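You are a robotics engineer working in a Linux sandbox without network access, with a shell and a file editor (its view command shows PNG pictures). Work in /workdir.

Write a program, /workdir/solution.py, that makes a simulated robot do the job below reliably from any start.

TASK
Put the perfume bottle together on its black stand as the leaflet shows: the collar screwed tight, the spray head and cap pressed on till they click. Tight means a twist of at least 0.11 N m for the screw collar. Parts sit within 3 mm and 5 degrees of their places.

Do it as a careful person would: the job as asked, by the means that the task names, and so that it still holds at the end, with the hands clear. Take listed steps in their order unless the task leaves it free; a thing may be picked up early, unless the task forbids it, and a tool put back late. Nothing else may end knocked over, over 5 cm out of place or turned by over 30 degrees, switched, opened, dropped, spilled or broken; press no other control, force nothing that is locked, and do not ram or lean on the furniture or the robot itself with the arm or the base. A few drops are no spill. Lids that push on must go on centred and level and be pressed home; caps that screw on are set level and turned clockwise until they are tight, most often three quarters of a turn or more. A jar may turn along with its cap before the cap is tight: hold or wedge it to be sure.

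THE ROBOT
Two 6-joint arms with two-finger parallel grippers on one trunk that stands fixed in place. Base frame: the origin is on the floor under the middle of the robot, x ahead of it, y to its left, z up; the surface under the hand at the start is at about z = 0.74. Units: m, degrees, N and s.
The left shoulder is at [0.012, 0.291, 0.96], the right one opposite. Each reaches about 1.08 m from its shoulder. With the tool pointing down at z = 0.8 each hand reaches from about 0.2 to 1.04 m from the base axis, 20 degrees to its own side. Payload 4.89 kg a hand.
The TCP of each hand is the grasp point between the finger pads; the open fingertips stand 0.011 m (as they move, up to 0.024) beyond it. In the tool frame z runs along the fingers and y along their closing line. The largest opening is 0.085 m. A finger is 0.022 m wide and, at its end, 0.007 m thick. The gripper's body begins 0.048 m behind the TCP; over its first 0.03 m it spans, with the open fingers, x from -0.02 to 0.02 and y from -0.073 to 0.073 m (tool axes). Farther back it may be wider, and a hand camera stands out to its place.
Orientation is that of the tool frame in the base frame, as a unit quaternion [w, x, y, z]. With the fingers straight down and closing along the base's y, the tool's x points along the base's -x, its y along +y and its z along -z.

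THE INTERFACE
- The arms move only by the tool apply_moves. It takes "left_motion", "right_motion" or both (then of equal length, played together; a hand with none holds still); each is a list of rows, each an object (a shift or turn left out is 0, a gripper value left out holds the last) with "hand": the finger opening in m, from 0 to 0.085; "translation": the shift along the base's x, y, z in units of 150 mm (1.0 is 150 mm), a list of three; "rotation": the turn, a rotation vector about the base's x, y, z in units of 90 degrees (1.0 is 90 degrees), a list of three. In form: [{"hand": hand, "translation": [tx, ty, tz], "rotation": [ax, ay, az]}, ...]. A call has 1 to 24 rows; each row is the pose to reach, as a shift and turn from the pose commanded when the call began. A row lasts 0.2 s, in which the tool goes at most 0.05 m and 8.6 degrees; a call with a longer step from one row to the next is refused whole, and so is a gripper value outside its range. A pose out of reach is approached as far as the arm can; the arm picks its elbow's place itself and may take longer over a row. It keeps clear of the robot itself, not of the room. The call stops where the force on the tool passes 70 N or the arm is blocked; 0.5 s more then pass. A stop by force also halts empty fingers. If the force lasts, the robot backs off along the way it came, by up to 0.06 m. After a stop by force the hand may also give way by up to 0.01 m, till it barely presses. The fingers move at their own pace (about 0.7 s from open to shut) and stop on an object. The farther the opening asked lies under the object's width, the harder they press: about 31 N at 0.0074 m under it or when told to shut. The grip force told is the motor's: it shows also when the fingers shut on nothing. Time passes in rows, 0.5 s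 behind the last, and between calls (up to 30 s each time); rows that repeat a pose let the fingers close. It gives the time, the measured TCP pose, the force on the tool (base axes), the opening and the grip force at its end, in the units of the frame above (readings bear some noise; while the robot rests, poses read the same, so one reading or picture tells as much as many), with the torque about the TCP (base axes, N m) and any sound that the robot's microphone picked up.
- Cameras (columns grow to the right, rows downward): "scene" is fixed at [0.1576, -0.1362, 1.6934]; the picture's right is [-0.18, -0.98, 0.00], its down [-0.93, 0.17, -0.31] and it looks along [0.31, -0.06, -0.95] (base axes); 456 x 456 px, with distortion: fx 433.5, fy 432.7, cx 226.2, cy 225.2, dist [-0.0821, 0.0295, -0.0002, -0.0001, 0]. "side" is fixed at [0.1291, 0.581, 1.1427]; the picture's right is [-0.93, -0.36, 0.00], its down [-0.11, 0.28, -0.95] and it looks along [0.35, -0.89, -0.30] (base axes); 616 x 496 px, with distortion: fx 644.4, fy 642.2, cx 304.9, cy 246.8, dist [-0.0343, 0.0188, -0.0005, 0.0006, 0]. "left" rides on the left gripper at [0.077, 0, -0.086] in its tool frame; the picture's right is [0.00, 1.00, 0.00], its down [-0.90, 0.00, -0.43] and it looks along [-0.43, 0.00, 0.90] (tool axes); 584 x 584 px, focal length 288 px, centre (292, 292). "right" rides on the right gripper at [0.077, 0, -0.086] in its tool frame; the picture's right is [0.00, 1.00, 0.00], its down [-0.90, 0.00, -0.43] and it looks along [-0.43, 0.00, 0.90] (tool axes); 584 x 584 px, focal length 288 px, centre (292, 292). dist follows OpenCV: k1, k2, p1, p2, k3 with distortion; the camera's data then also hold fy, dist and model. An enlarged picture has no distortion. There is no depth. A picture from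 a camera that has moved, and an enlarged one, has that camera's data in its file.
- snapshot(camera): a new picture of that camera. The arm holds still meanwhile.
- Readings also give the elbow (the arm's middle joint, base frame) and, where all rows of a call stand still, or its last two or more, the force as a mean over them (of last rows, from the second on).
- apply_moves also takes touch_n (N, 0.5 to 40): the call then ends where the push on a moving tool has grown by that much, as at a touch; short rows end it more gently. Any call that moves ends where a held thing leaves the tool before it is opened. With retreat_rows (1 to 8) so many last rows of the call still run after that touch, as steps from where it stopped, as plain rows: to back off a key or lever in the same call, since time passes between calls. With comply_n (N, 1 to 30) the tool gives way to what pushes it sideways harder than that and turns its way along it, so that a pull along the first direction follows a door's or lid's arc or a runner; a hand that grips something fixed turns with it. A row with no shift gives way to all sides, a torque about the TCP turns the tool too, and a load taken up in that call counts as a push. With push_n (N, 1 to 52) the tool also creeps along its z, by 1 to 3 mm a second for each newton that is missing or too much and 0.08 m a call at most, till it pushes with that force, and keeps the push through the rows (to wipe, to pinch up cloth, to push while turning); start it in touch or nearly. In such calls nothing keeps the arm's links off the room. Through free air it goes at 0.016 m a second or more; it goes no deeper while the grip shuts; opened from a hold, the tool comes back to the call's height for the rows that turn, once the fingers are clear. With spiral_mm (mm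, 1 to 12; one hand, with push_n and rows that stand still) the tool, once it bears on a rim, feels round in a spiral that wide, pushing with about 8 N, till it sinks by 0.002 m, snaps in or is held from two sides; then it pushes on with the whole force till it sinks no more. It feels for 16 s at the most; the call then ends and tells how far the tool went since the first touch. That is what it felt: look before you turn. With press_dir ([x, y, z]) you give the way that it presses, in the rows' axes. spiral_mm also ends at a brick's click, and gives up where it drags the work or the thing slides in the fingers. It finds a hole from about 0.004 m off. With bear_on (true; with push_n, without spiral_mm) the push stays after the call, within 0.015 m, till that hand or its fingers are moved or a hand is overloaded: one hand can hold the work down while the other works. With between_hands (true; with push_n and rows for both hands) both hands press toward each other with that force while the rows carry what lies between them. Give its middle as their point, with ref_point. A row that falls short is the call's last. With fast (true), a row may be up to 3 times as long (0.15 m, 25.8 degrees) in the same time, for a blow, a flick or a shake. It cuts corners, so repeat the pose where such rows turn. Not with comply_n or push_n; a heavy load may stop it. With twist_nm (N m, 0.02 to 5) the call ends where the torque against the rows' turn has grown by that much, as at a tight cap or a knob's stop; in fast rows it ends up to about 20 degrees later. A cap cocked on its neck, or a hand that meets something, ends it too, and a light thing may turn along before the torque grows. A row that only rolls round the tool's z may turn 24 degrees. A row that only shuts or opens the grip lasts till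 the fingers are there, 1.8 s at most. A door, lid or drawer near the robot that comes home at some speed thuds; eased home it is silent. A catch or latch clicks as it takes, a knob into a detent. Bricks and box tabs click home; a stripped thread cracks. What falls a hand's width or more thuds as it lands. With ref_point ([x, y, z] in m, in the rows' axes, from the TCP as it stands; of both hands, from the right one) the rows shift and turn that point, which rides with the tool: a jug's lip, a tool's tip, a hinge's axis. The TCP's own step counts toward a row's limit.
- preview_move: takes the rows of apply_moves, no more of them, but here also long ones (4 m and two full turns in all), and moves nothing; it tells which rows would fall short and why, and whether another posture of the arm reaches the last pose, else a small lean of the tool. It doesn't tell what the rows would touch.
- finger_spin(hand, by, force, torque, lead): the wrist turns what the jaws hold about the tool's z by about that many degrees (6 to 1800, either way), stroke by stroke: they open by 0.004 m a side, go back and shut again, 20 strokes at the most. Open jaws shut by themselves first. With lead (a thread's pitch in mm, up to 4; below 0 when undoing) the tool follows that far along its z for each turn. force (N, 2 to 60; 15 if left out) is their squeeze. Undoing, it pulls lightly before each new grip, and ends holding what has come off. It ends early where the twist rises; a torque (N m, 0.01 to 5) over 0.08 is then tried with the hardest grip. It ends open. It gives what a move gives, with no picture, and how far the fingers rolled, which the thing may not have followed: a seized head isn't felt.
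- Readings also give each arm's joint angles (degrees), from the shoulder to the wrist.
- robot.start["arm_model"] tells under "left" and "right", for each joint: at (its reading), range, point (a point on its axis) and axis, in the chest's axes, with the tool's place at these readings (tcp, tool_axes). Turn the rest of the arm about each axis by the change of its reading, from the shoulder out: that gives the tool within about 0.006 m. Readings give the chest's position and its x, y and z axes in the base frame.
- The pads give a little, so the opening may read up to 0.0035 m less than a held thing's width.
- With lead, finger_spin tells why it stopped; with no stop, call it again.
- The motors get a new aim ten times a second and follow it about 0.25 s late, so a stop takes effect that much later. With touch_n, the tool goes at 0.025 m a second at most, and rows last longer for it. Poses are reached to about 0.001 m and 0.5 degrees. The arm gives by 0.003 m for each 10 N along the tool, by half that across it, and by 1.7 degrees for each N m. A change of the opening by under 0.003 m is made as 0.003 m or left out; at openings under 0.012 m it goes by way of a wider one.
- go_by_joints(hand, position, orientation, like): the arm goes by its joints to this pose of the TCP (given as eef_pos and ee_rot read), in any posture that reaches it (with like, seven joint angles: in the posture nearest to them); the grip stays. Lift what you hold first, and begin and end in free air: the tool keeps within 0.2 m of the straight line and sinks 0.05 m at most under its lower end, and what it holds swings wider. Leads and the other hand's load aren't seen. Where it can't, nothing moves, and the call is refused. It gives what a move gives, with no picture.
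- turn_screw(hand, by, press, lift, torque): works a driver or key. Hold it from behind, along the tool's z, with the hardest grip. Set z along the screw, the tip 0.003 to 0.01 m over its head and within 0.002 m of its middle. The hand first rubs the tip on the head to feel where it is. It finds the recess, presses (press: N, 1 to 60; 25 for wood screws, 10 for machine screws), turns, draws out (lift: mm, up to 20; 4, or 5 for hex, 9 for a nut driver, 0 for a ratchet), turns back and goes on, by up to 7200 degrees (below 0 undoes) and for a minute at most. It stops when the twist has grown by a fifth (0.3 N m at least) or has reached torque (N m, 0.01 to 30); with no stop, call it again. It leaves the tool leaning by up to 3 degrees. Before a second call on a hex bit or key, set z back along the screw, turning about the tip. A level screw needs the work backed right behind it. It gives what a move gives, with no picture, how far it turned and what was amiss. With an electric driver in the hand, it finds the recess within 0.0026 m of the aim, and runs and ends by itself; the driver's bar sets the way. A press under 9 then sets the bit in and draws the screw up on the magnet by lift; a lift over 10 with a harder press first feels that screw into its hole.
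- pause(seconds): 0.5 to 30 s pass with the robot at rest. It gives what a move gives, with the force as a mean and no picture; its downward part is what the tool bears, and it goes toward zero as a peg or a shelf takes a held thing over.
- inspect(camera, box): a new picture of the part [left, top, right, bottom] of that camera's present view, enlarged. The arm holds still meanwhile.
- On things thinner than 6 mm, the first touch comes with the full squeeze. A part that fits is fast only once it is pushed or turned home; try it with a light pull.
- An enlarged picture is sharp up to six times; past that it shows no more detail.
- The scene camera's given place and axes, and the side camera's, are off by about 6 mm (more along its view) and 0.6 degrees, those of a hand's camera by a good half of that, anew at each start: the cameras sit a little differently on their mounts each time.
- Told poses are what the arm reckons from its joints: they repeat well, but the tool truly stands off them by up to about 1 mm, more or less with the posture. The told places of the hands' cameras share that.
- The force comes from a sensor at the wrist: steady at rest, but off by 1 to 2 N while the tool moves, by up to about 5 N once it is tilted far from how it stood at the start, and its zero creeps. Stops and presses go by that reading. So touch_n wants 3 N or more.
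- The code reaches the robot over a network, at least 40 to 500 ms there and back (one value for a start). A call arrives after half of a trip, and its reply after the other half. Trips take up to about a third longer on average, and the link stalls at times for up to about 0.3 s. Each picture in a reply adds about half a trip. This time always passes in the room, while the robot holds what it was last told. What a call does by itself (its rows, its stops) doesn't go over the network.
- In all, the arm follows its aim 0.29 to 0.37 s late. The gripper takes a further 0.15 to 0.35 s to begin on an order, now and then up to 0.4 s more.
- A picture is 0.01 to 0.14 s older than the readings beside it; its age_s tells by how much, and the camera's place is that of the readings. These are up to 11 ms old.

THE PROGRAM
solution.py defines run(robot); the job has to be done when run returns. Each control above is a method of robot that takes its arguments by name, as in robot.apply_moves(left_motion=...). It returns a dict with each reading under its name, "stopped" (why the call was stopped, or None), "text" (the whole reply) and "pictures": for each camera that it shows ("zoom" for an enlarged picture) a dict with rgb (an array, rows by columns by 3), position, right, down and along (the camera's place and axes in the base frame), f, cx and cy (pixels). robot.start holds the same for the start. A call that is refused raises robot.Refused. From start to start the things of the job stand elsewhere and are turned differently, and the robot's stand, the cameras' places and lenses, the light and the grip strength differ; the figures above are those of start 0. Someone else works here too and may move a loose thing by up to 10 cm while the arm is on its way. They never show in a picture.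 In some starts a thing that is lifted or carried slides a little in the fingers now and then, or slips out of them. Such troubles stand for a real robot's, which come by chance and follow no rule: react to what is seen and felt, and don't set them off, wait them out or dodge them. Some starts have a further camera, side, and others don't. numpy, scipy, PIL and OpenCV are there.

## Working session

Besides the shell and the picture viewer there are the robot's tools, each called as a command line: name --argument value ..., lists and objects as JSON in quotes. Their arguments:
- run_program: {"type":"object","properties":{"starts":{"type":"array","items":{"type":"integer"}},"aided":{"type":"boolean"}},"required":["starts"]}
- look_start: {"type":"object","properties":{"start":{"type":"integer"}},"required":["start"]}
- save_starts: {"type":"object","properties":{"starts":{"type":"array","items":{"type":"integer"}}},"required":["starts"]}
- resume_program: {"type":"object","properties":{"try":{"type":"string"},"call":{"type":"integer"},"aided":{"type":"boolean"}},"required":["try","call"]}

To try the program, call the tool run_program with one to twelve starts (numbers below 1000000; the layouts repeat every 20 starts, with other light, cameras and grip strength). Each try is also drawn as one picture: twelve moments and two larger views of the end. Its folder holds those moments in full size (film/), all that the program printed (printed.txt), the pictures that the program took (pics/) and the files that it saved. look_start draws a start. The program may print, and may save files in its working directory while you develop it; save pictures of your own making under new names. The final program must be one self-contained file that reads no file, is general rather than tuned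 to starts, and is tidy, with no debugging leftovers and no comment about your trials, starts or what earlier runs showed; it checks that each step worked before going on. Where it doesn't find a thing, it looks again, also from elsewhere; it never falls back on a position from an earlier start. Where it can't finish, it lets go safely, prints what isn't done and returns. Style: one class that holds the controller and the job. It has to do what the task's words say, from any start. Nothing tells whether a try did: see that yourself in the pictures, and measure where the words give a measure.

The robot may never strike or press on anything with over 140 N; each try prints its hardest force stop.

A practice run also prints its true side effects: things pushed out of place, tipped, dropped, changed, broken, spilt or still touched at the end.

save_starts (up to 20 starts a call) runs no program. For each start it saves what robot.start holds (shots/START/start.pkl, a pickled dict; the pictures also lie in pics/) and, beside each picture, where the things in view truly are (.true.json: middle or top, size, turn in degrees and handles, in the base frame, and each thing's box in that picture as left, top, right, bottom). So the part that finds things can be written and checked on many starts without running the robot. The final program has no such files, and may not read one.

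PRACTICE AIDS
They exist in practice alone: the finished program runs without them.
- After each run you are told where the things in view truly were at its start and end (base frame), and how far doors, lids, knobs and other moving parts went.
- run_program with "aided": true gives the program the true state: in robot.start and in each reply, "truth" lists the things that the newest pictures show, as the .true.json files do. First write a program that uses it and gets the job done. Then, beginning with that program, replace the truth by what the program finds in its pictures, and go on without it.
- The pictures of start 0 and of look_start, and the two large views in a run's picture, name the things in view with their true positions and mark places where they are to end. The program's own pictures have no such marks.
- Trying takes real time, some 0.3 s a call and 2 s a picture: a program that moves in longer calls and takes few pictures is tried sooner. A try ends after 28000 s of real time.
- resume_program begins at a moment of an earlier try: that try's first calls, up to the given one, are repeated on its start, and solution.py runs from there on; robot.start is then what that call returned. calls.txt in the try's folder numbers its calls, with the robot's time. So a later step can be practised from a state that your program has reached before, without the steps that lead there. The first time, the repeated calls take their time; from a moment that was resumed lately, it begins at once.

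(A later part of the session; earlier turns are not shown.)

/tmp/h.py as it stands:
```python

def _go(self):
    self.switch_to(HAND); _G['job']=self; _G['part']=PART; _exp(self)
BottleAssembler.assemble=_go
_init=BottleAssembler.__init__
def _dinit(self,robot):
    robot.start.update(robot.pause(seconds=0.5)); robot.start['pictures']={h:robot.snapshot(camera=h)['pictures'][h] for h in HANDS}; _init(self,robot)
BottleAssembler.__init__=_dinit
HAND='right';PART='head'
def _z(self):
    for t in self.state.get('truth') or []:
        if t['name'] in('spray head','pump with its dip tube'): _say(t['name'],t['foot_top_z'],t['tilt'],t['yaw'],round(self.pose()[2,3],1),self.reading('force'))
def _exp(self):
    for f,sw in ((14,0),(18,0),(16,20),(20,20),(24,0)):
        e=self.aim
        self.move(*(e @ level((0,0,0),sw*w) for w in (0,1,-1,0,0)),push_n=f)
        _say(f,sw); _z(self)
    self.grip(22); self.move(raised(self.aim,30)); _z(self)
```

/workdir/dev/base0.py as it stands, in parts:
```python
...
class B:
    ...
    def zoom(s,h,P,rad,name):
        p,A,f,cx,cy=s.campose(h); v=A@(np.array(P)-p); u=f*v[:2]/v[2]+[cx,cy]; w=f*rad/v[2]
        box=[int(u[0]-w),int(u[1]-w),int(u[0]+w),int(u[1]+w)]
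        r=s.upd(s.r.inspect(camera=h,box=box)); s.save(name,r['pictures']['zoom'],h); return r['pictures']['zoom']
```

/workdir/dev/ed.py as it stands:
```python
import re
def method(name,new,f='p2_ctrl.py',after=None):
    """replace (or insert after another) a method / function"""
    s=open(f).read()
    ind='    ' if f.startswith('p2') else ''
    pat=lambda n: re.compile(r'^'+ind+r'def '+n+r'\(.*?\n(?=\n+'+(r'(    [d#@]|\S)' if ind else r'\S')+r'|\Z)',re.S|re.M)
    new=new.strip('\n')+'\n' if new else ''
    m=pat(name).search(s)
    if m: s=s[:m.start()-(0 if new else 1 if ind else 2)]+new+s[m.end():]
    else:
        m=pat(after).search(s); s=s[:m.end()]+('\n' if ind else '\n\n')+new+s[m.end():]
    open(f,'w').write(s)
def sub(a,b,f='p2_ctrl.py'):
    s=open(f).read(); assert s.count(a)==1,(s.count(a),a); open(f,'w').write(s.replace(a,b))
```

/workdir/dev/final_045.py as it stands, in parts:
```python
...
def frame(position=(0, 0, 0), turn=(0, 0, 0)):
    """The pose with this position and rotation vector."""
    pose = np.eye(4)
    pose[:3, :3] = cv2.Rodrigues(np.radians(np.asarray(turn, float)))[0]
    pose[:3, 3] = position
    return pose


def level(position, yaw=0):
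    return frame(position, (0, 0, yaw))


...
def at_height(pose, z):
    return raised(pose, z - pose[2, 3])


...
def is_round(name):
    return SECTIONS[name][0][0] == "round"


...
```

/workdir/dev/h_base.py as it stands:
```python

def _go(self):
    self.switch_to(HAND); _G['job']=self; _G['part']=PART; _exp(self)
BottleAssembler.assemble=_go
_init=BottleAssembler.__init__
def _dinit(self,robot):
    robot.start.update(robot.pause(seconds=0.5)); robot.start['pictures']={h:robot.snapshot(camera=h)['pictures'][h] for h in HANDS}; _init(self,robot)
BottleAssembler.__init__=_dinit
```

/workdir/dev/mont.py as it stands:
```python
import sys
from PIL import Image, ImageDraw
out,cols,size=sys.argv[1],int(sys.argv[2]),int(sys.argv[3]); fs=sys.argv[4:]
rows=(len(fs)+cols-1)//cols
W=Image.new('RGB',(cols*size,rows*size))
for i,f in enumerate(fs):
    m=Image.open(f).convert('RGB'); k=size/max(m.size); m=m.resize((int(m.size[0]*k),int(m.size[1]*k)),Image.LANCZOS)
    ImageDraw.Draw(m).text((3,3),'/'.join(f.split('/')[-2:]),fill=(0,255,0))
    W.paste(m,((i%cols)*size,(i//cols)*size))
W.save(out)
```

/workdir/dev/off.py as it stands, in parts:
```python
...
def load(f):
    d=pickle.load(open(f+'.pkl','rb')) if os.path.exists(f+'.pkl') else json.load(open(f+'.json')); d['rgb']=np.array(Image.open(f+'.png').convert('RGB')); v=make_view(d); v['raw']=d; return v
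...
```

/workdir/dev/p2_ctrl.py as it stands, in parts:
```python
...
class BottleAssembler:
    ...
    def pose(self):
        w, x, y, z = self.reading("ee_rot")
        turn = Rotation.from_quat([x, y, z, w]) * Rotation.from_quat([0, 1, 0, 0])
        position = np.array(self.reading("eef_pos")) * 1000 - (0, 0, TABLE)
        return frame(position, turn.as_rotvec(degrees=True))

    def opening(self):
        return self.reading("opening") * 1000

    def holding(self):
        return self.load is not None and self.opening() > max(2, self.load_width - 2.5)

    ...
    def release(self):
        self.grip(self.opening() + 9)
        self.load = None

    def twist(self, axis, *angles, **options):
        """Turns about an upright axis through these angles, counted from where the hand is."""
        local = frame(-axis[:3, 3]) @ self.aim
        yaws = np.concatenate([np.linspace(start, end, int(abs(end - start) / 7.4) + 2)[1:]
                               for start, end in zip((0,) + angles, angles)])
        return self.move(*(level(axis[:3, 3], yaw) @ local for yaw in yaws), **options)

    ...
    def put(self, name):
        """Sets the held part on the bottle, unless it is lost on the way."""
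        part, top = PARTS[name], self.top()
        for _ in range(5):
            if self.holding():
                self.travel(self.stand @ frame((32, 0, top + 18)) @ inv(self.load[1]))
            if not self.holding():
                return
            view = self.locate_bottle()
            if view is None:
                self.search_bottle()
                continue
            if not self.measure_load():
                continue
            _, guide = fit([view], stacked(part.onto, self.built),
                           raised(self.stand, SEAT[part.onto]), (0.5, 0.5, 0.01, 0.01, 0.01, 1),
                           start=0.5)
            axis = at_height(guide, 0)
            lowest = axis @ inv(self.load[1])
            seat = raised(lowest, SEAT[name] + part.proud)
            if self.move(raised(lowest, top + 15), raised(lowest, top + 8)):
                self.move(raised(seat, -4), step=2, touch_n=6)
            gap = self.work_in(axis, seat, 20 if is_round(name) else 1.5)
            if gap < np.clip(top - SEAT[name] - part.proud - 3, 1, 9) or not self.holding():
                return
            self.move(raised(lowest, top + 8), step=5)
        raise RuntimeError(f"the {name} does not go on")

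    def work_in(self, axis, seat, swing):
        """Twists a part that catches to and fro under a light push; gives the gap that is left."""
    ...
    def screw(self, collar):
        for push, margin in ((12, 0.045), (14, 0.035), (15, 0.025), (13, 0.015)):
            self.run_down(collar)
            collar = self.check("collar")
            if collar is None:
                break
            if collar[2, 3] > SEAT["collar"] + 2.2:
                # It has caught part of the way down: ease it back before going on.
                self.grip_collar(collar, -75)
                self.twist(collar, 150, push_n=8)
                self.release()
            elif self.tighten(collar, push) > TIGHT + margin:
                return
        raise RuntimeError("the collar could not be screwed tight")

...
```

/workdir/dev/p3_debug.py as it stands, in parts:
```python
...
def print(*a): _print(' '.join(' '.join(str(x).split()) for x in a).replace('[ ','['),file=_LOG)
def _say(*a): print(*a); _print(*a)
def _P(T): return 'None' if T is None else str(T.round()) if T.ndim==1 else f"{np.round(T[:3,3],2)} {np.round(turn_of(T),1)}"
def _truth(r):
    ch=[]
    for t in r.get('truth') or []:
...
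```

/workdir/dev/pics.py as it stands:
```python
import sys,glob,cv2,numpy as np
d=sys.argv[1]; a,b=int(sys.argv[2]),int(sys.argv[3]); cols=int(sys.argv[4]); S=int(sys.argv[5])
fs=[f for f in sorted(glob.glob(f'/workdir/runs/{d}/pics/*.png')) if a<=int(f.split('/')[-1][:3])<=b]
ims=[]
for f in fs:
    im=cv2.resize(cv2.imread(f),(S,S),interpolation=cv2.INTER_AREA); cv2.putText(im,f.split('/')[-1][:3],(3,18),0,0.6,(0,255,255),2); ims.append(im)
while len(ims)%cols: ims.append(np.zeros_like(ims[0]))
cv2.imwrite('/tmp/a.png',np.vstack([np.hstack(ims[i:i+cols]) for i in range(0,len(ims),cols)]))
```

View /workdir/runs/045_start113/film.png

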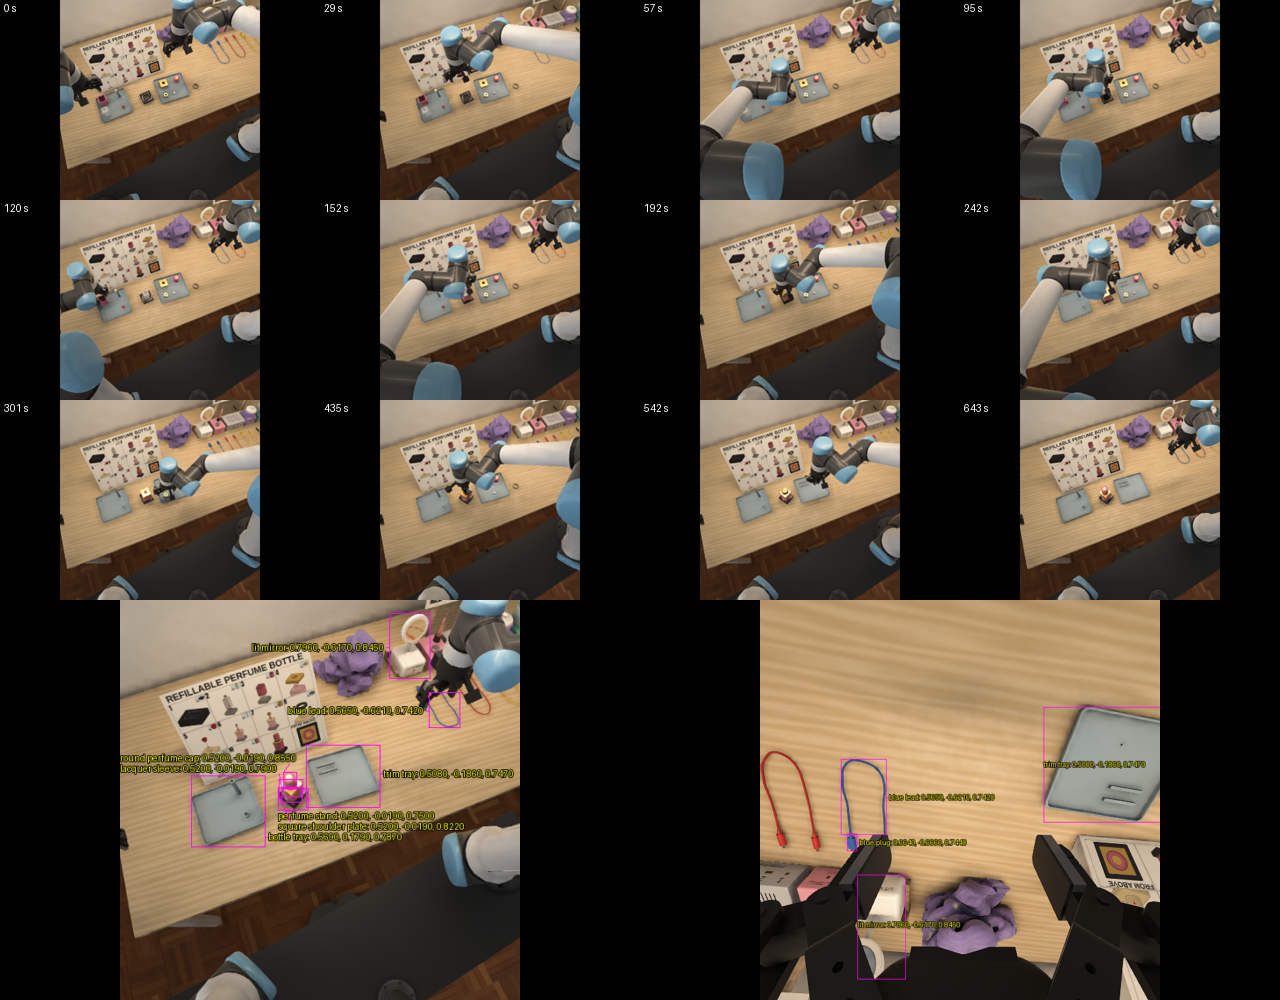

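```bash
cd /workdir/dev; python pics.py 045_start113 266 323 6 220; ls /workdir/runs/045_start113; sed -n 228,262p /workdir/runs/045_start113/calls.txt | tr '\n' ';'
```

```text
calls.txt
film
film.png
pics
printed.txt
solution.py
228 529.6 s inspect;229 532.5 s apply_moves;230 534.3 s apply_moves;231 536.1 s apply_moves;232 537.8 s apply_moves;233 538.2 s inspect;234 540.3 s apply_moves;235 542.3 s apply_moves;236 544.8 s apply_moves;237 545.2 s inspect;238 547.4 s inspect;239 549.3 s apply_moves;240 551.9 s apply_moves;241 555.9 s apply_moves;242 560.0 s apply_moves;243 562.2 s apply_moves;244 564.3 s apply_moves;245 566.0 s apply_moves;246 568.3 s apply_moves;247 568.7 s inspect;248 573.7 s apply_moves;249 575.9 s apply_moves;250 576.3 s inspect;251 579.2 s apply_moves;252 579.7 s inspect;253 582.4 s apply_moves;254 584.8 s apply_moves;255 586.2 s apply_moves;256 588.1 s apply_moves;257 588.5 s inspect;258 590.5 s apply_moves;259 592.6 s apply_moves;260 595.2 s apply_moves;261 595.7 s inspect;262 598.0 s inspect;
```

View /tmp/a.png

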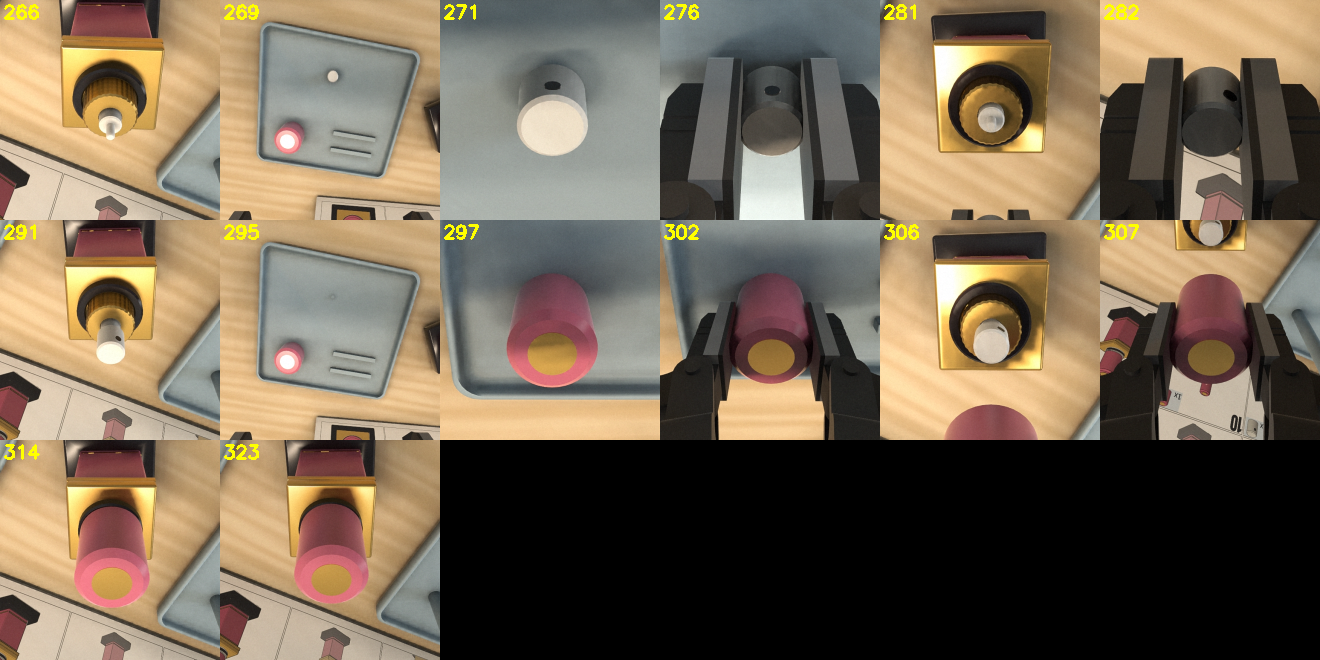

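```bash
cd /workdir/dev; cat > yaws.py <<'EOF'
import sys,glob,json,numpy as np
for d in sys.argv[1:]:
    out=[]
    for f in sorted(glob.glob(f'/workdir/runs/{d}/pics/*zoom.json')):
        j=json.load(open(f)); r=j['right']; p=j['position']
        out.append(f"{f.split('/')[-1][:3]}:{np.degrees(np.arctan2(-r[0],r[1])):.0f}")
    print(d,*out)
EOF
python yaws.py 045_start113 045_start112 045_start122 045_start118; python pics.py 045_start113 0 200 8 165
```

```text
045_start113 004:-0 006:-0 009:70 012:-70 014:0 018:-0 024:-0 026:-0 029:70 032:-70 034:-0 038:-0 041:-0 044:-5 050:-5 056:-1 057:-1 065:-1 068:-0 071:-4 078:-5 083:-1 084:-1 093:-1 098:0 100:-7 106:-10 111:-1 112:-1 119:-1 124:-0 126:-5 132:-5 136:-3 137:-3 144:-1 148:-0 150:-5 156:-5 160:-1 161:-1 170:1 174:-0 177:-9 182:-9 186:-1 187:-1 195:-2 231:10 245:0 247:-10 253:-10 257:24 258:24 266:23 269:-0 271:-10 276:-9 281:21 282:21 291:22 295:0 297:-10 302:-10 306:22 307:22 314:22 323:22
045_start112 004:0 006:-0 009:70 012:-70 014:-0 018:-0 024:-0 026:-0 029:70 032:-70 034:-0 038:-0 041:-0 044:-0 050:-0 055:-25 056:-25 063:-25 067:-0 070:0 076:0 081:-25 082:-25 091:-25 096:-0 098:-10 104:-12 109:-25 110:-25 117:-26 122:-0 124:-0 130:0 134:-25 135:-25 142:-25 145:0 148:-0 153:-0 158:-25 159:-25 167:-25 172:0 174:-13 179:-12 184:-25 185:-25 193:-25 229:-13 248:-0 250:62 255:62 259:-13 260:-13 267:-14 270:0 272:-13 277:-13 282:-13 283:-13 292:-15 296:-0 298:-13 303:-13 307:-14 308:-14 315:-14 328:-14
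045_start122 004:-0 006:-0 009:70 012:-70 014:-0 018:-0 024:-0 026:-0 029:70 032:-70 034:-0 038:-0 041:-0 044:-11 050:-11 055:-5 056:-5 064:-5 068:-0 070:-10 077:-11 082:-4 083:-4 092:-4 097:-0 099:3 105:2 110:-5 111:-5 118:-4 123:-0 125:-11 131:-11 135:-4 136:-4 143:-3 146:-0 149:-11 154:-11 159:-5 160:-5 168:-5 173:-0 175:2 180:2 185:-4 186:-4 194:-5 230:4 244:-0 246:0 249:2 252:0 254:0 256:0 258:0 260:80 264:-80 267:-0 270:80 274:-80 277:-0 280:80 284:-80 287:-0 290:-0 292:80 296:-80 299:-0 304:2 308:5 309:5 316:3 319:-0 321:2 326:2 331:2 332:2 341:2 345:-0 347:2 352:2 356:3 357:3 363:3 376:4
045_start118 004:-0 006:-0 009:70 012:-70 014:0 018:0 024:-0 026:-0 029:70 032:-70 034:0 038:0 041:0 044:-1 050:-1 055:20 056:20 063:19 067:-0 070:-1 076:-1 081:19 082:19 091:20 096:0 098:6 104:4 109:19 110:19 117:19 122:0 124:-1 130:-1 134:17 135:17 142:19 145:0 148:-1 153:-1 158:19 159:19 167:21 172:0 174:4 179:4 184:20 185:20 193:20 229:28 244:-0 247:-0 249:4 254:4 258:29 259:29 266:25 269:-0 271:5 276:5 281:26 282:26 293:25 296:-0 298:5 303:5 307:25 308:25 315:23 327:25
```

View /tmp/a.png

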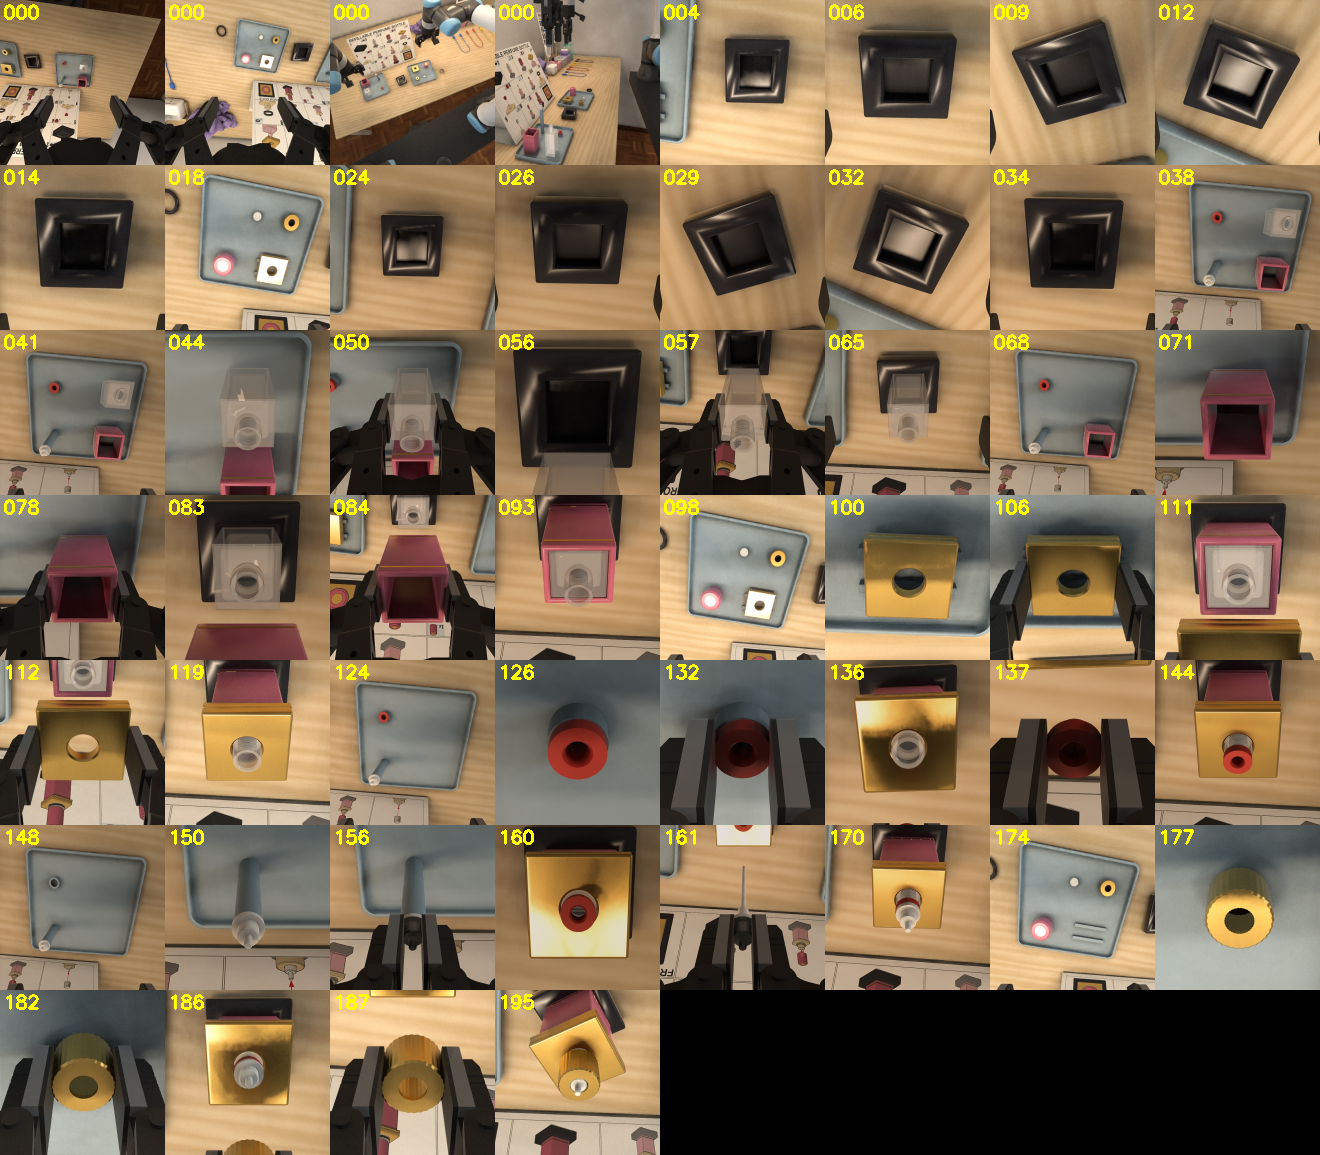

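```bash
cd /workdir/runs; for s in 111 112 113 114 118 122; do echo $s; python - <<EOF
import re,glob
L=[l.split() for l in open('045_start$s/calls.txt') if l[0].isdigit()]
ins=[i for i,l in enumerate(L) if l[3]=='inspect']
# the longest run without inspect is the screwing
k=max(range(len(ins)-1),key=lambda k:ins[k+1]-ins[k])
a,b=ins[k-1],ins[k]
print([(L[i][0],round(float(L[i][1])-float(L[i-1][1]),1)) for i in range(a,b+1)])
EOF
done; for d in 043_* 04[0-2]_* 03[0-9]_*; do [ -f $d/log.txt ] && grep -q "GAP collar" $d/log.txt && { echo $d $(grep "GAP collar" $d/log.txt | awk '{print $3}') / $(grep -o "stand([-0-9,]*)" $d/log.txt | awk -F, '{print $5}' | tr '\n' ' '); }; done
```

```text
111
[('154', 1.2), ('155', 1.6), ('156', 4.6), ('157', 1.4), ('158', 1.4), ('159', 2.1), ('160', 0.1)]
112
[('153', 1.0), ('154', 1.4), ('155', 4.2), ('156', 3.3), ('157', 1.6), ('158', 1.3), ('159', 1.9), ('160', 0.1)]
113
[('153', 1.6), ('154', 2.0), ('155', 4.4), ('156', 3.7), ('157', 1.9), ('158', 1.7), ('159', 1.7), ('160', 0.4)]
114
[('153', 1.1), ('154', 1.5), ('155', 4.4), ('156', 3.4), ('157', 1.7), ('158', 1.4), ('159', 1.3), ('160', 0.1)]
118
[('153', 1.3), ('154', 1.7), ('155', 4.4), ('156', 3.4), ('157', 1.8), ('158', 1.3), ('159', 2.1), ('160', 0.2)]
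122
[('153', 1.0), ('154', 1.7), ('155', 4.0), ('156', 3.4), ('157', 1.6), ('158', 1.3), ('159', 2.0), ('160', 0.2)]
043_start101 0.4 / -102
043_start103 0.4 / -96
043_start105 0.2 / -97 -99
043_start106 1.9 0.2 / -66
043_start107 6.5 -1.6 / -114 -102 -105
043_start108 7.1 -1.1 / -58 -56 -56 -42
043_start109 0.0 / -70 -73
043_start110 -0.1 / -75 -78
030_start101 0.3 / -102 -106
```

```bash
cd /workdir/runs; for d in 043_start107 043_start108 043_start106 043_start101; do echo $d; grep -B9 -A12 -m1 "GAP collar" $d/log.txt | grep -v "match\|inspect" | cut -c1-230; done; for d in 0[12]*_*; do [ -f $d/log.txt ] && grep -q "GAP collar" $d/log.txt && { echo -n $d $(grep "GAP collar" $d/log.txt | awk '{print $3}') "; "; }; done
```

```text
043_start107
 fit collar 1 0.79 [540.47 12.24 138.39] [0.1 0.3 -23.9]
>> measure_load right True collar [-0.87 0.02 -26.91] [-0.1 0.7 0. ]
 fit pump 6 0.7 [513.21 24.75 18.3 ] [-0. 0. -25.9]
#154 ap r n3 t264.7 [513.4 24.5 155.1] [0.1 -0.4 -25.9] F [0.0, -0.6, 0.3] Mz 0.0 o 24.8 39  
TRUE collar(513,25,128,147,-116,0)
#155 ap r n20 t268.8 [513.8 24.6 127.6] [0.1 -0.4 -25.9] F [-0.2, 0.0, -0.4] Mz -0.01 o 24.8 38 touch_n=6 stopped in row 18 (right hand): TOUCH
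TRUE collar(513,25,100,120,-116,0)
GAP collar 6.5 0.1 0.1
#156 ap r n13 t272.2 [514.2 24.2 119.5] [0.1 -0.8 -26.1] F [-1.3, -1.7, 8.1] Mz 0.01 o 24.4 38 push_n=8 
TRUE stand(513,25,0,20,-102,0) flask(513,25,8,97,-101,0) sleeve(513,25,20,80,-102,0) plate(513,24,76,87,-103,0) seal(514,25,91,102,-101,0) pump(513,25,18,120,-101,0) collar(513,25,93,113,-133,0)
GAP collar -1.6 0.5 -0.3
>> put collar None 
#157 ap r n1 t273.8 [514.2 24.1 119.5] [0.1 -0.8 -26.1] F [0.2, -0.2, 0.3] Mz -0.01 o 33.2 0  
TRUE collar(513,25,94,113,-133,0)
#158 ap r n3 t275.1 [514.2 23.9 163.9] [0.1 -0.8 -26.1] F [-0.6, -0.7, 0.2] Mz -0.01 o 33.2 0  
#159 ap r n3 t277.2 [486.4 38.2 149.9] [-0.4 0. -26.1] F [-0.4, -0.6, 0.2] Mz 0.0 o 85.2 0  
043_start108
 fit collar 1 0.8 [654.47 78.3 138.24] [-0.1 0. 33.9]
>> measure_load right True collar [-0.11 0.03 -27.16] [-0.2 0.3 0. ]
 fit pump 6 0.72 [626.73 61.25 18.3 ] [-0. -0. 34.3]
#161 ap r n3 t284.2 [626.8 60.5 155.3] [0.2 -0.3 34.3] F [-0.3, -0.9, -0.2] Mz 0.01 o 24.8 38  
TRUE collar(628,60,127,147,-55,1)
#162 ap r n20 t288.4 [627. 60.7 128.5] [0.2 -0.3 34.3] F [-0.7, -1.1, 0.2] Mz 0.02 o 24.8 37 touch_n=6 stopped in row 17 (right hand): TOUCH
TRUE collar(628,61,101,120,-55,1)
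GAP collar 7.1 0.2 -0.4
#163 ap r n13 t291.8 [627.8 61.3 120.3] [-0.1 -0.6 34.4] F [0.2, -1.6, 8.8] Mz 0.02 o 24.5 38 push_n=8 
TRUE stand(628,60,0,20,-42,0) flask(628,60,8,97,-41,0) sleeve(628,61,20,80,-42,0) plate(628,60,76,87,-42,0) seal(628,60,91,102,-41,0) pump(628,60,18,120,-42,0) collar(628,61,93,113,-72,0)
GAP collar -1.1 1.0 0.2
>> put collar None 
#164 ap r n1 t293.6 [627.9 61.2 120.2] [-0. -0.5 34.4] F [0.2, -0.3, 0.2] Mz 0.01 o 33.1 0  
TRUE collar(628,60,94,113,-72,0)
#165 ap r n3 t294.9 [627.7 61. 163. ] [-0. -0.5 34.4] F [-0.3, -0.3, 0.2] Mz 0.0 o 33.1 0  
#166 ap r n3 t297.0 [602. 44.4 149.3] [-0.4 -0. 34.4] F [-0.5, -1.9, 0.2] Mz 0.01 o 84.8 0  
043_start106
 fit collar 1 0.76 [566.33 68.49 138.17] [-0.1 -0.1 22.7]
>> measure_load right True collar [-0.51 0.65 -27.03] [-0.6 0.2 0. ]
 fit pump 6 0.66 [537.79 56.72 18.3 ] [-0. -0. 23.]
#154 ap r n3 t328.6 [538.2 55.6 155.4] [0.9 0. 23.1] F [-0.2, -0.2, -0.2] Mz -0.01 o 25.0 43  
TRUE collar(537,56,127,147,-66,1)
#155 ap r n20 t333.6 [538.5 56. 123.1] [0.8 -0. 23.1] F [-0.2, -0.7, 0.0] Mz 0.0 o 25.0 43 touch_n=6 stopped in row 20 (right hand): TOUCH
TRUE plate(537,56,76,88,-65,0) pump(538,56,18,120,-70,0) collar(537,56,95,115,-67,1)
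GAP collar 1.9 -0.0 -0.0
#156 ap r n13 t337.3 [538.6 56.8 121.4] [0.5 -0.3 22.8] F [-2.4, -1.4, 9.0] Mz 0.03 o 25.0 43 push_n=8 
TRUE collar(538,57,93,113,-67,1)
GAP collar 0.2 0.1 0.8
>> put collar None 
#157 ap r n1 t339.5 [538.6 56.7 121.5] [0.5 -0.3 22.8] F [-0.2, -0.5, 0.6] Mz 0.01 o 33.9 0  
TRUE pump(536,56,18,120,-71,0) collar(536,56,94,113,-67,0)
#158 ap r n3 t341.2 [538.4 56.6 163.6] [0.5 -0.3 22.8] F [-0.2, -0.5, -0.7] Mz -0.01 o 33.9 0  
#159 ap r n3 t343.5 [510.3 44.9 149.4] [-0. -0.1 23. ] F [0.0, -0.4, -0.1] Mz 0.0 o 85.0 0  
043_start101
 fit collar 1 0.76 [559.62 -153.65 138.5 ] [-0.1 -0.1 -11.5]
>> measure_load right True collar [-0.98 -0.05 -27.79] [-0.1 0.7 0. ]
 fit pump 6 0.71 [527.68 -147.49 18.3 ] [-0. 0. -10.]
#155 ap r n3 t299.2 [528.1 -147.8 156.1] [-0.1 -0.7 -10. ] F [-0.4, 0.8, 1.0] Mz -0.02 o 24.8 35  
TRUE collar(528,-147,127,147,-99,1)
#156 ap r n20 t304.2 [528.9 -147.8 122.4] [-0.1 -0.7 -10. ] F [-0.9, -0.3, 1.9] Mz -0.01 o 24.8 34 touch_n=6 stopped in row 20 (right hand): TOUCH
TRUE collar(528,-148,94,113,-99,0)
GAP collar 0.4 0.6 -0.2
>> put collar None 
#157 ap r n1 t305.7 [528.9 -147.8 122.4] [-0.1 -0.7 -10. ] F [-0.9, 0.0, 1.0] Mz -0.01 o 34.0 0  
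#158 ap r n3 t307.2 [528.6 -147.8 164.3] [-0.1 -0.7 -10. ] F [-0.9, 0.5, 0.6] Mz -0.03 o 34.0 0  
#159 ap r n3 t309.4 [498.8 -142.2 150.2] [-0.2 0.2 -10. ] F [-0.5, 0.0, 1.5] Mz -0.01 o 85.2 0  
>> check collar [527.83 -148.18 94.55] [-0. 0.4 -11.8] rise 6.3 off [-0.5 -0.2] true (528, -148, 94, 113, -99, 0)
>> place collar [527.83 -148.18 94.55] [-0. 0.4 -11.8] 
#161 ap r n16 t315.9 [527.9 -147.8 126.9] [0.2 0. 75.1] F [-0.5, 0.1, 1.2] Mz 0.0 o 34.0 0  
#162 ap r n1 t317.4 [527.9 -147.8 127. ] [0.2 0. 75.1] F [-0.5, 0.3, 1.0] Mz 0.0 o 24.8 35  
015_start0 0.1 ; 015_start10 9.6 -0.0 ; 015_start11 0.3 ; 015_start3 7.1 -0.6 ; 015_start5 0.1 ; 015_start6 7.2 -0.8 ; 015_start7 -0.5 ; 015_start8 7.6 -0.3 ; 015_start9 -0.1 ; 016_start12 0.2 ; 016_start13 7.1 -1.4 ; 016_start14 1.0 0.1 ; 016_start3 7.9 0.2 ; 019_start12 0.2 ; 019_start16 -0.0 ; 019_start17 0.1 ; 019_start18 2.6 -0.7 ; 019_start19 7.2 -0.4 ; 019_start3 0.4 ; 024_start11 -2.9 ; 024_start4 7.0 -0.9 ; 
```

```bash
cd /workdir/runs; python - <<'EOF'
import glob,re
for d in sorted(glob.glob('0[0-4]*_start*')):
    try: L=open(d+'/log.txt').read().split('\n')
    except: continue
    if not any(l.startswith('>> screw') for l in L) or not any('>> press cap' in l for l in L): continue
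    y={};on=False;out=[];part=''
    for l in L:
        for n,v in re.findall(r'(\w+)\(([-\d,]*)\)',l) if l.startswith('TRUE') else []: y[n]=int(v.split(',')[4])
        if l.startswith('>> screw'): on=True
        if l.startswith('GAP band'): out.append('gap'+l.split()[2])
        if l.startswith('>> pick'): part=l.split()[2]
        if on and 'collar' in y:
            r=(y['collar']-y['flask']+180)%360-180
            if not [o for o in out if o[0]!='g'] or r!=last: out.append(f'{part}:{r}'); last=r
    print(d,*out)
EOF
```

```text
014_start4 collar:-12 head:-10
015_start0 collar:-5 gap0.3
015_start10 collar:-1 gap0.1
015_start11 collar:-9 gap0.1
015_start5 collar:-6 gap-0.0
015_start6 collar:-14 gap-0.1
015_start7 collar:-15 gap-0.2 cap:-17
015_start8 collar:-13 gap17.5 gap-0.1
015_start9 collar:-9 gap0.1 head:-7
016_start12 collar:-5 gap0.0
016_start13 collar:-19 gap0.2
016_start14 collar:-12 gap0.3 cap:-10 cap:-12
019_start12 collar:-4 gap0.1
019_start16 collar:-7 gap-0.0
019_start17 collar:-6 gap18.0 band:-4 gap-0.1
019_start18 collar:-15 gap0.3
019_start19 collar:-4 gap-0.1
019_start3 collar:-4 gap0.5
030_start101 collar:-6 gap0.3
043_start101 collar:-4 gap0.2
043_start103 collar:-6 gap0.5
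043_start105 collar:-10 gap0.4 cap:-8
043_start106 collar:-5 gap18.0 gap0.4 cap:-3 cap:-5
043_start107 collar:-25 gap12.7 band:-26 gap10.4 band:-28 gap-0.3
043_start108 collar:-24 gap0.1
043_start109 collar:-7 gap0.2
043_start110 collar:-8 gap-0.0 head:-10
```

```bash
cd /workdir/dev; python pics.py 045_start122 230 316 7 190
```

```text
(no output)
```

View /tmp/a.png

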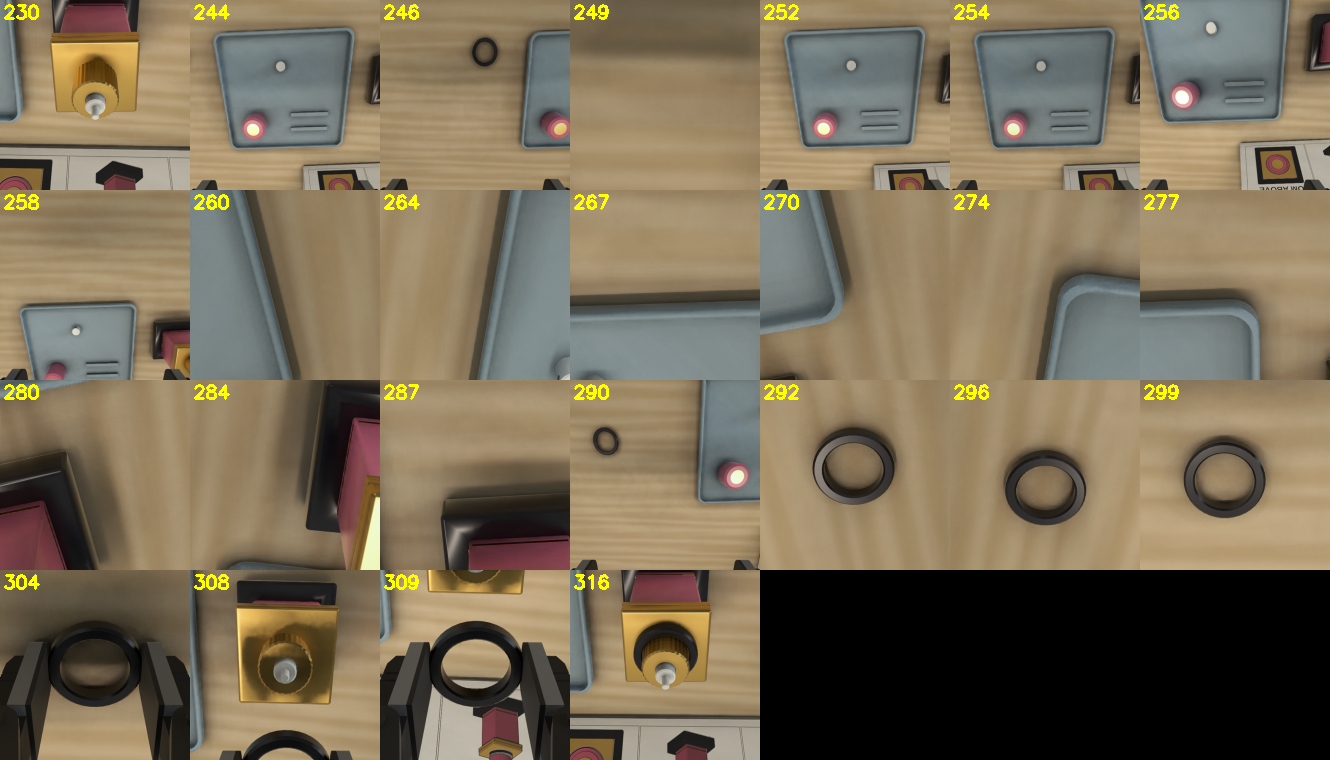

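```bash
cd /workdir/dev; cat > /tmp/e.py <<'EOF'
from ed import *
C='p2_ctrl.py'
sub("gap = self.work_in(axis, seat, 20 if is_round(name) else 1.5)","gap = self.work_in(name, axis, seat)",C)
method('work_in','''    def work_in(self, name, axis, seat):
        """Twists a part that catches under a light push; gives the gap that is left."""
        swing = 20 if is_round(name) else 1.5
        # Turned anticlockwise on its thread, the collar would take the stand along.
        angles = (-swing / 2, -swing) if name == "collar" else (-swing, swing, 0)
        for force in (8, 10, 12, 13, 14):
            gap = (self.pose() - seat)[2, 3]
            print("GAP", _G["part"], *np.round((self.pose() - seat)[[2, 0, 1], 3], 1))  # dev
            if gap < 1 or gap > 8 and force > 10 or not self.holding():
                break
            self.twist(axis, *angles, push_n=force)
        return (self.pose() - seat)[2, 3]
''')
sub("self.twist(collar, 150, push_n=8)","self.twist(collar, 150, push_n=11, twist_nm=0.12)",C)
EOF
PYTHONPATH=. python /tmp/e.py
(cat h_base.py; cat <<'EOF'
HAND='right';PART='collar'
def _exp(self):
    self.load='collar',frame((0,0,-27)); self.load_width=self.opening()
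    axis=at_height(level(self.pose()[:3,3]),0); seat=at_height(self.pose(),121.2)
    _say(_G['T'].get('stand'),_G['T'].get('collar'))
    _say(self.work_in('collar',axis,seat), _G['n'])
    self.release(); _say(_G['T'].get('stand'),_G['T'].get('collar'))
EOF
) > /tmp/h.py; ./mk dev /tmp/h.py
```

```text
1405 ../solution.py
```

resume_program --try "043_start107" --call 155 --aided true

```text
start 107: the program ran to its end; ended at 275 s after 6 calls; force stops 0; side effects: none; picture: runs/046_start107/film.png
truly, at the start (base frame, m): perfume stand middle [0.512, 0.025, 0.75], turned -114.0 degrees; glass flask middle [0.481, 0.294, 0.788], turned -83.0 degrees; lacquer sleeve middle [0.559, 0.303, 0.774], turned -83.0 degrees; square shoulder plate middle [0.566, -0.112, 0.756], turned -85.0 degrees; neck seal middle [0.492, 0.2, 0.752], turned -83.0 degrees; pump with its dip tube middle [0.57, 0.209, 0.801], turned -83.0 degrees; neck band middle [0.495, -0.212, 0.747], turned -85.0 degrees; screw collar middle [0.483, -0.108, 0.754], turned -85.0 degrees; spray head middle [0.488, -0.163, 0.75], turned -85.0 degrees; round perfume cap middle [0.574, -0.198, 0.764], turned -85.0 degrees; bottle tray middle [0.524, 0.254, 0.787], turned -83.0 degrees; trim tray middle [0.529, -0.154, 0.747], turned -85.0 degrees; perfume leaflet middle [0.759, 0.062, 0.873], turned -85.0 degrees; purple pyjama top middle [0.945, -0.3, 0.784], its own corners (two of the hem, then the upper outer ends) [[1.038, -0.283, 0.743], [0.936, -0.319, 0.742], [1.014, -0.164, 0.752], [1.019, -0.353, 0.741]], the middle of its top edge [0.832, -0.278, 0.744], 12% lying open; blue plug middle [0.785, -0.498, 0.745], turned -85.0 degrees; blue lead middle [0.683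, -0.542, 0.742]
truly, at the end (base frame, m): perfume stand middle [0.512, 0.025, 0.75], turned -114.0 degrees; glass flask middle [0.513, 0.025, 0.792], turned -114.0 degrees; lacquer sleeve middle [0.512, 0.025, 0.79], turned -114.0 degrees; square shoulder plate middle [0.513, 0.025, 0.822], turned -114.0 degrees; neck seal middle [0.513, 0.025, 0.836], turned -115.0 degrees; pump with its dip tube middle [0.513, 0.025, 0.809], turned -114.0 degrees; neck band middle [0.495, -0.212, 0.747], turned -85.0 degrees; screw collar middle [0.513, 0.025, 0.843], turned -136.0 degrees; spray head middle [0.488, -0.163, 0.75], turned -85.0 degrees; round perfume cap middle [0.574, -0.198, 0.764], turned -85.0 degrees; trim tray middle [0.529, -0.154, 0.747], turned -85.0 degrees; perfume leaflet middle [0.759, 0.062, 0.873], turned -85.0 degrees; bottle tray middle [0.524, 0.254, 0.787], turned -83.0 degrees
(512, 25, 0, 20, -114, 0) (513, 25, 100, 120, -116, 0)
-0.3000000000000256 1
(512, 25, 0, 20, -114, 0) (513, 25, 94, 113, -136, 0)
calls 3 built 0
```

```bash
cd /workdir; ls runs | head -12 | tr '\n' ' '; for d in runs/00[1-4]*; do echo $d; ls $d $d/pics | grep png | tr '\n' ' ' | cut -c1-500; echo; done
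```

```text
002_start0 003_start1 004_start0 005_start0 006_start0 007_start0 008_start0 009_start0 010_start0 011_start0 012_start0 013_start0 runs/002_start0
film.png leaf.png leaf1.png leaf2.png leaf3.png leaf4.png s1.png s2.png tray1.png tray2.png 

runs/003_start1
000_side.png 

runs/004_start0
band.png band_w.png cap.png cap_w.png collar.png collar_w.png film.png flask.png flask_w.png head.png head_w.png plate.png plate_w.png seal.png seal_w.png sleeve.png sleeve_w.png tube.png tube_w.png w0.png w1.png w10.png w2.png w3.png w4.png w5.png w6.png w7.png w8.png w9.png z0.png z1.png z10.png z2.png z3.png z4.png z5.png z6.png z7.png z8.png z9.png 
ls: cannot access 'runs/002_start0/pics': No such file or directory
ls: cannot access 'runs/004_start0/pics': No such file or directory
```

```bash
cd /workdir/runs/002_start0; python ../../dev/mont.py /tmp/a.png 2 620 leaf1.png leaf2.png leaf3.png leaf4.png
```

```text
(no output)
```

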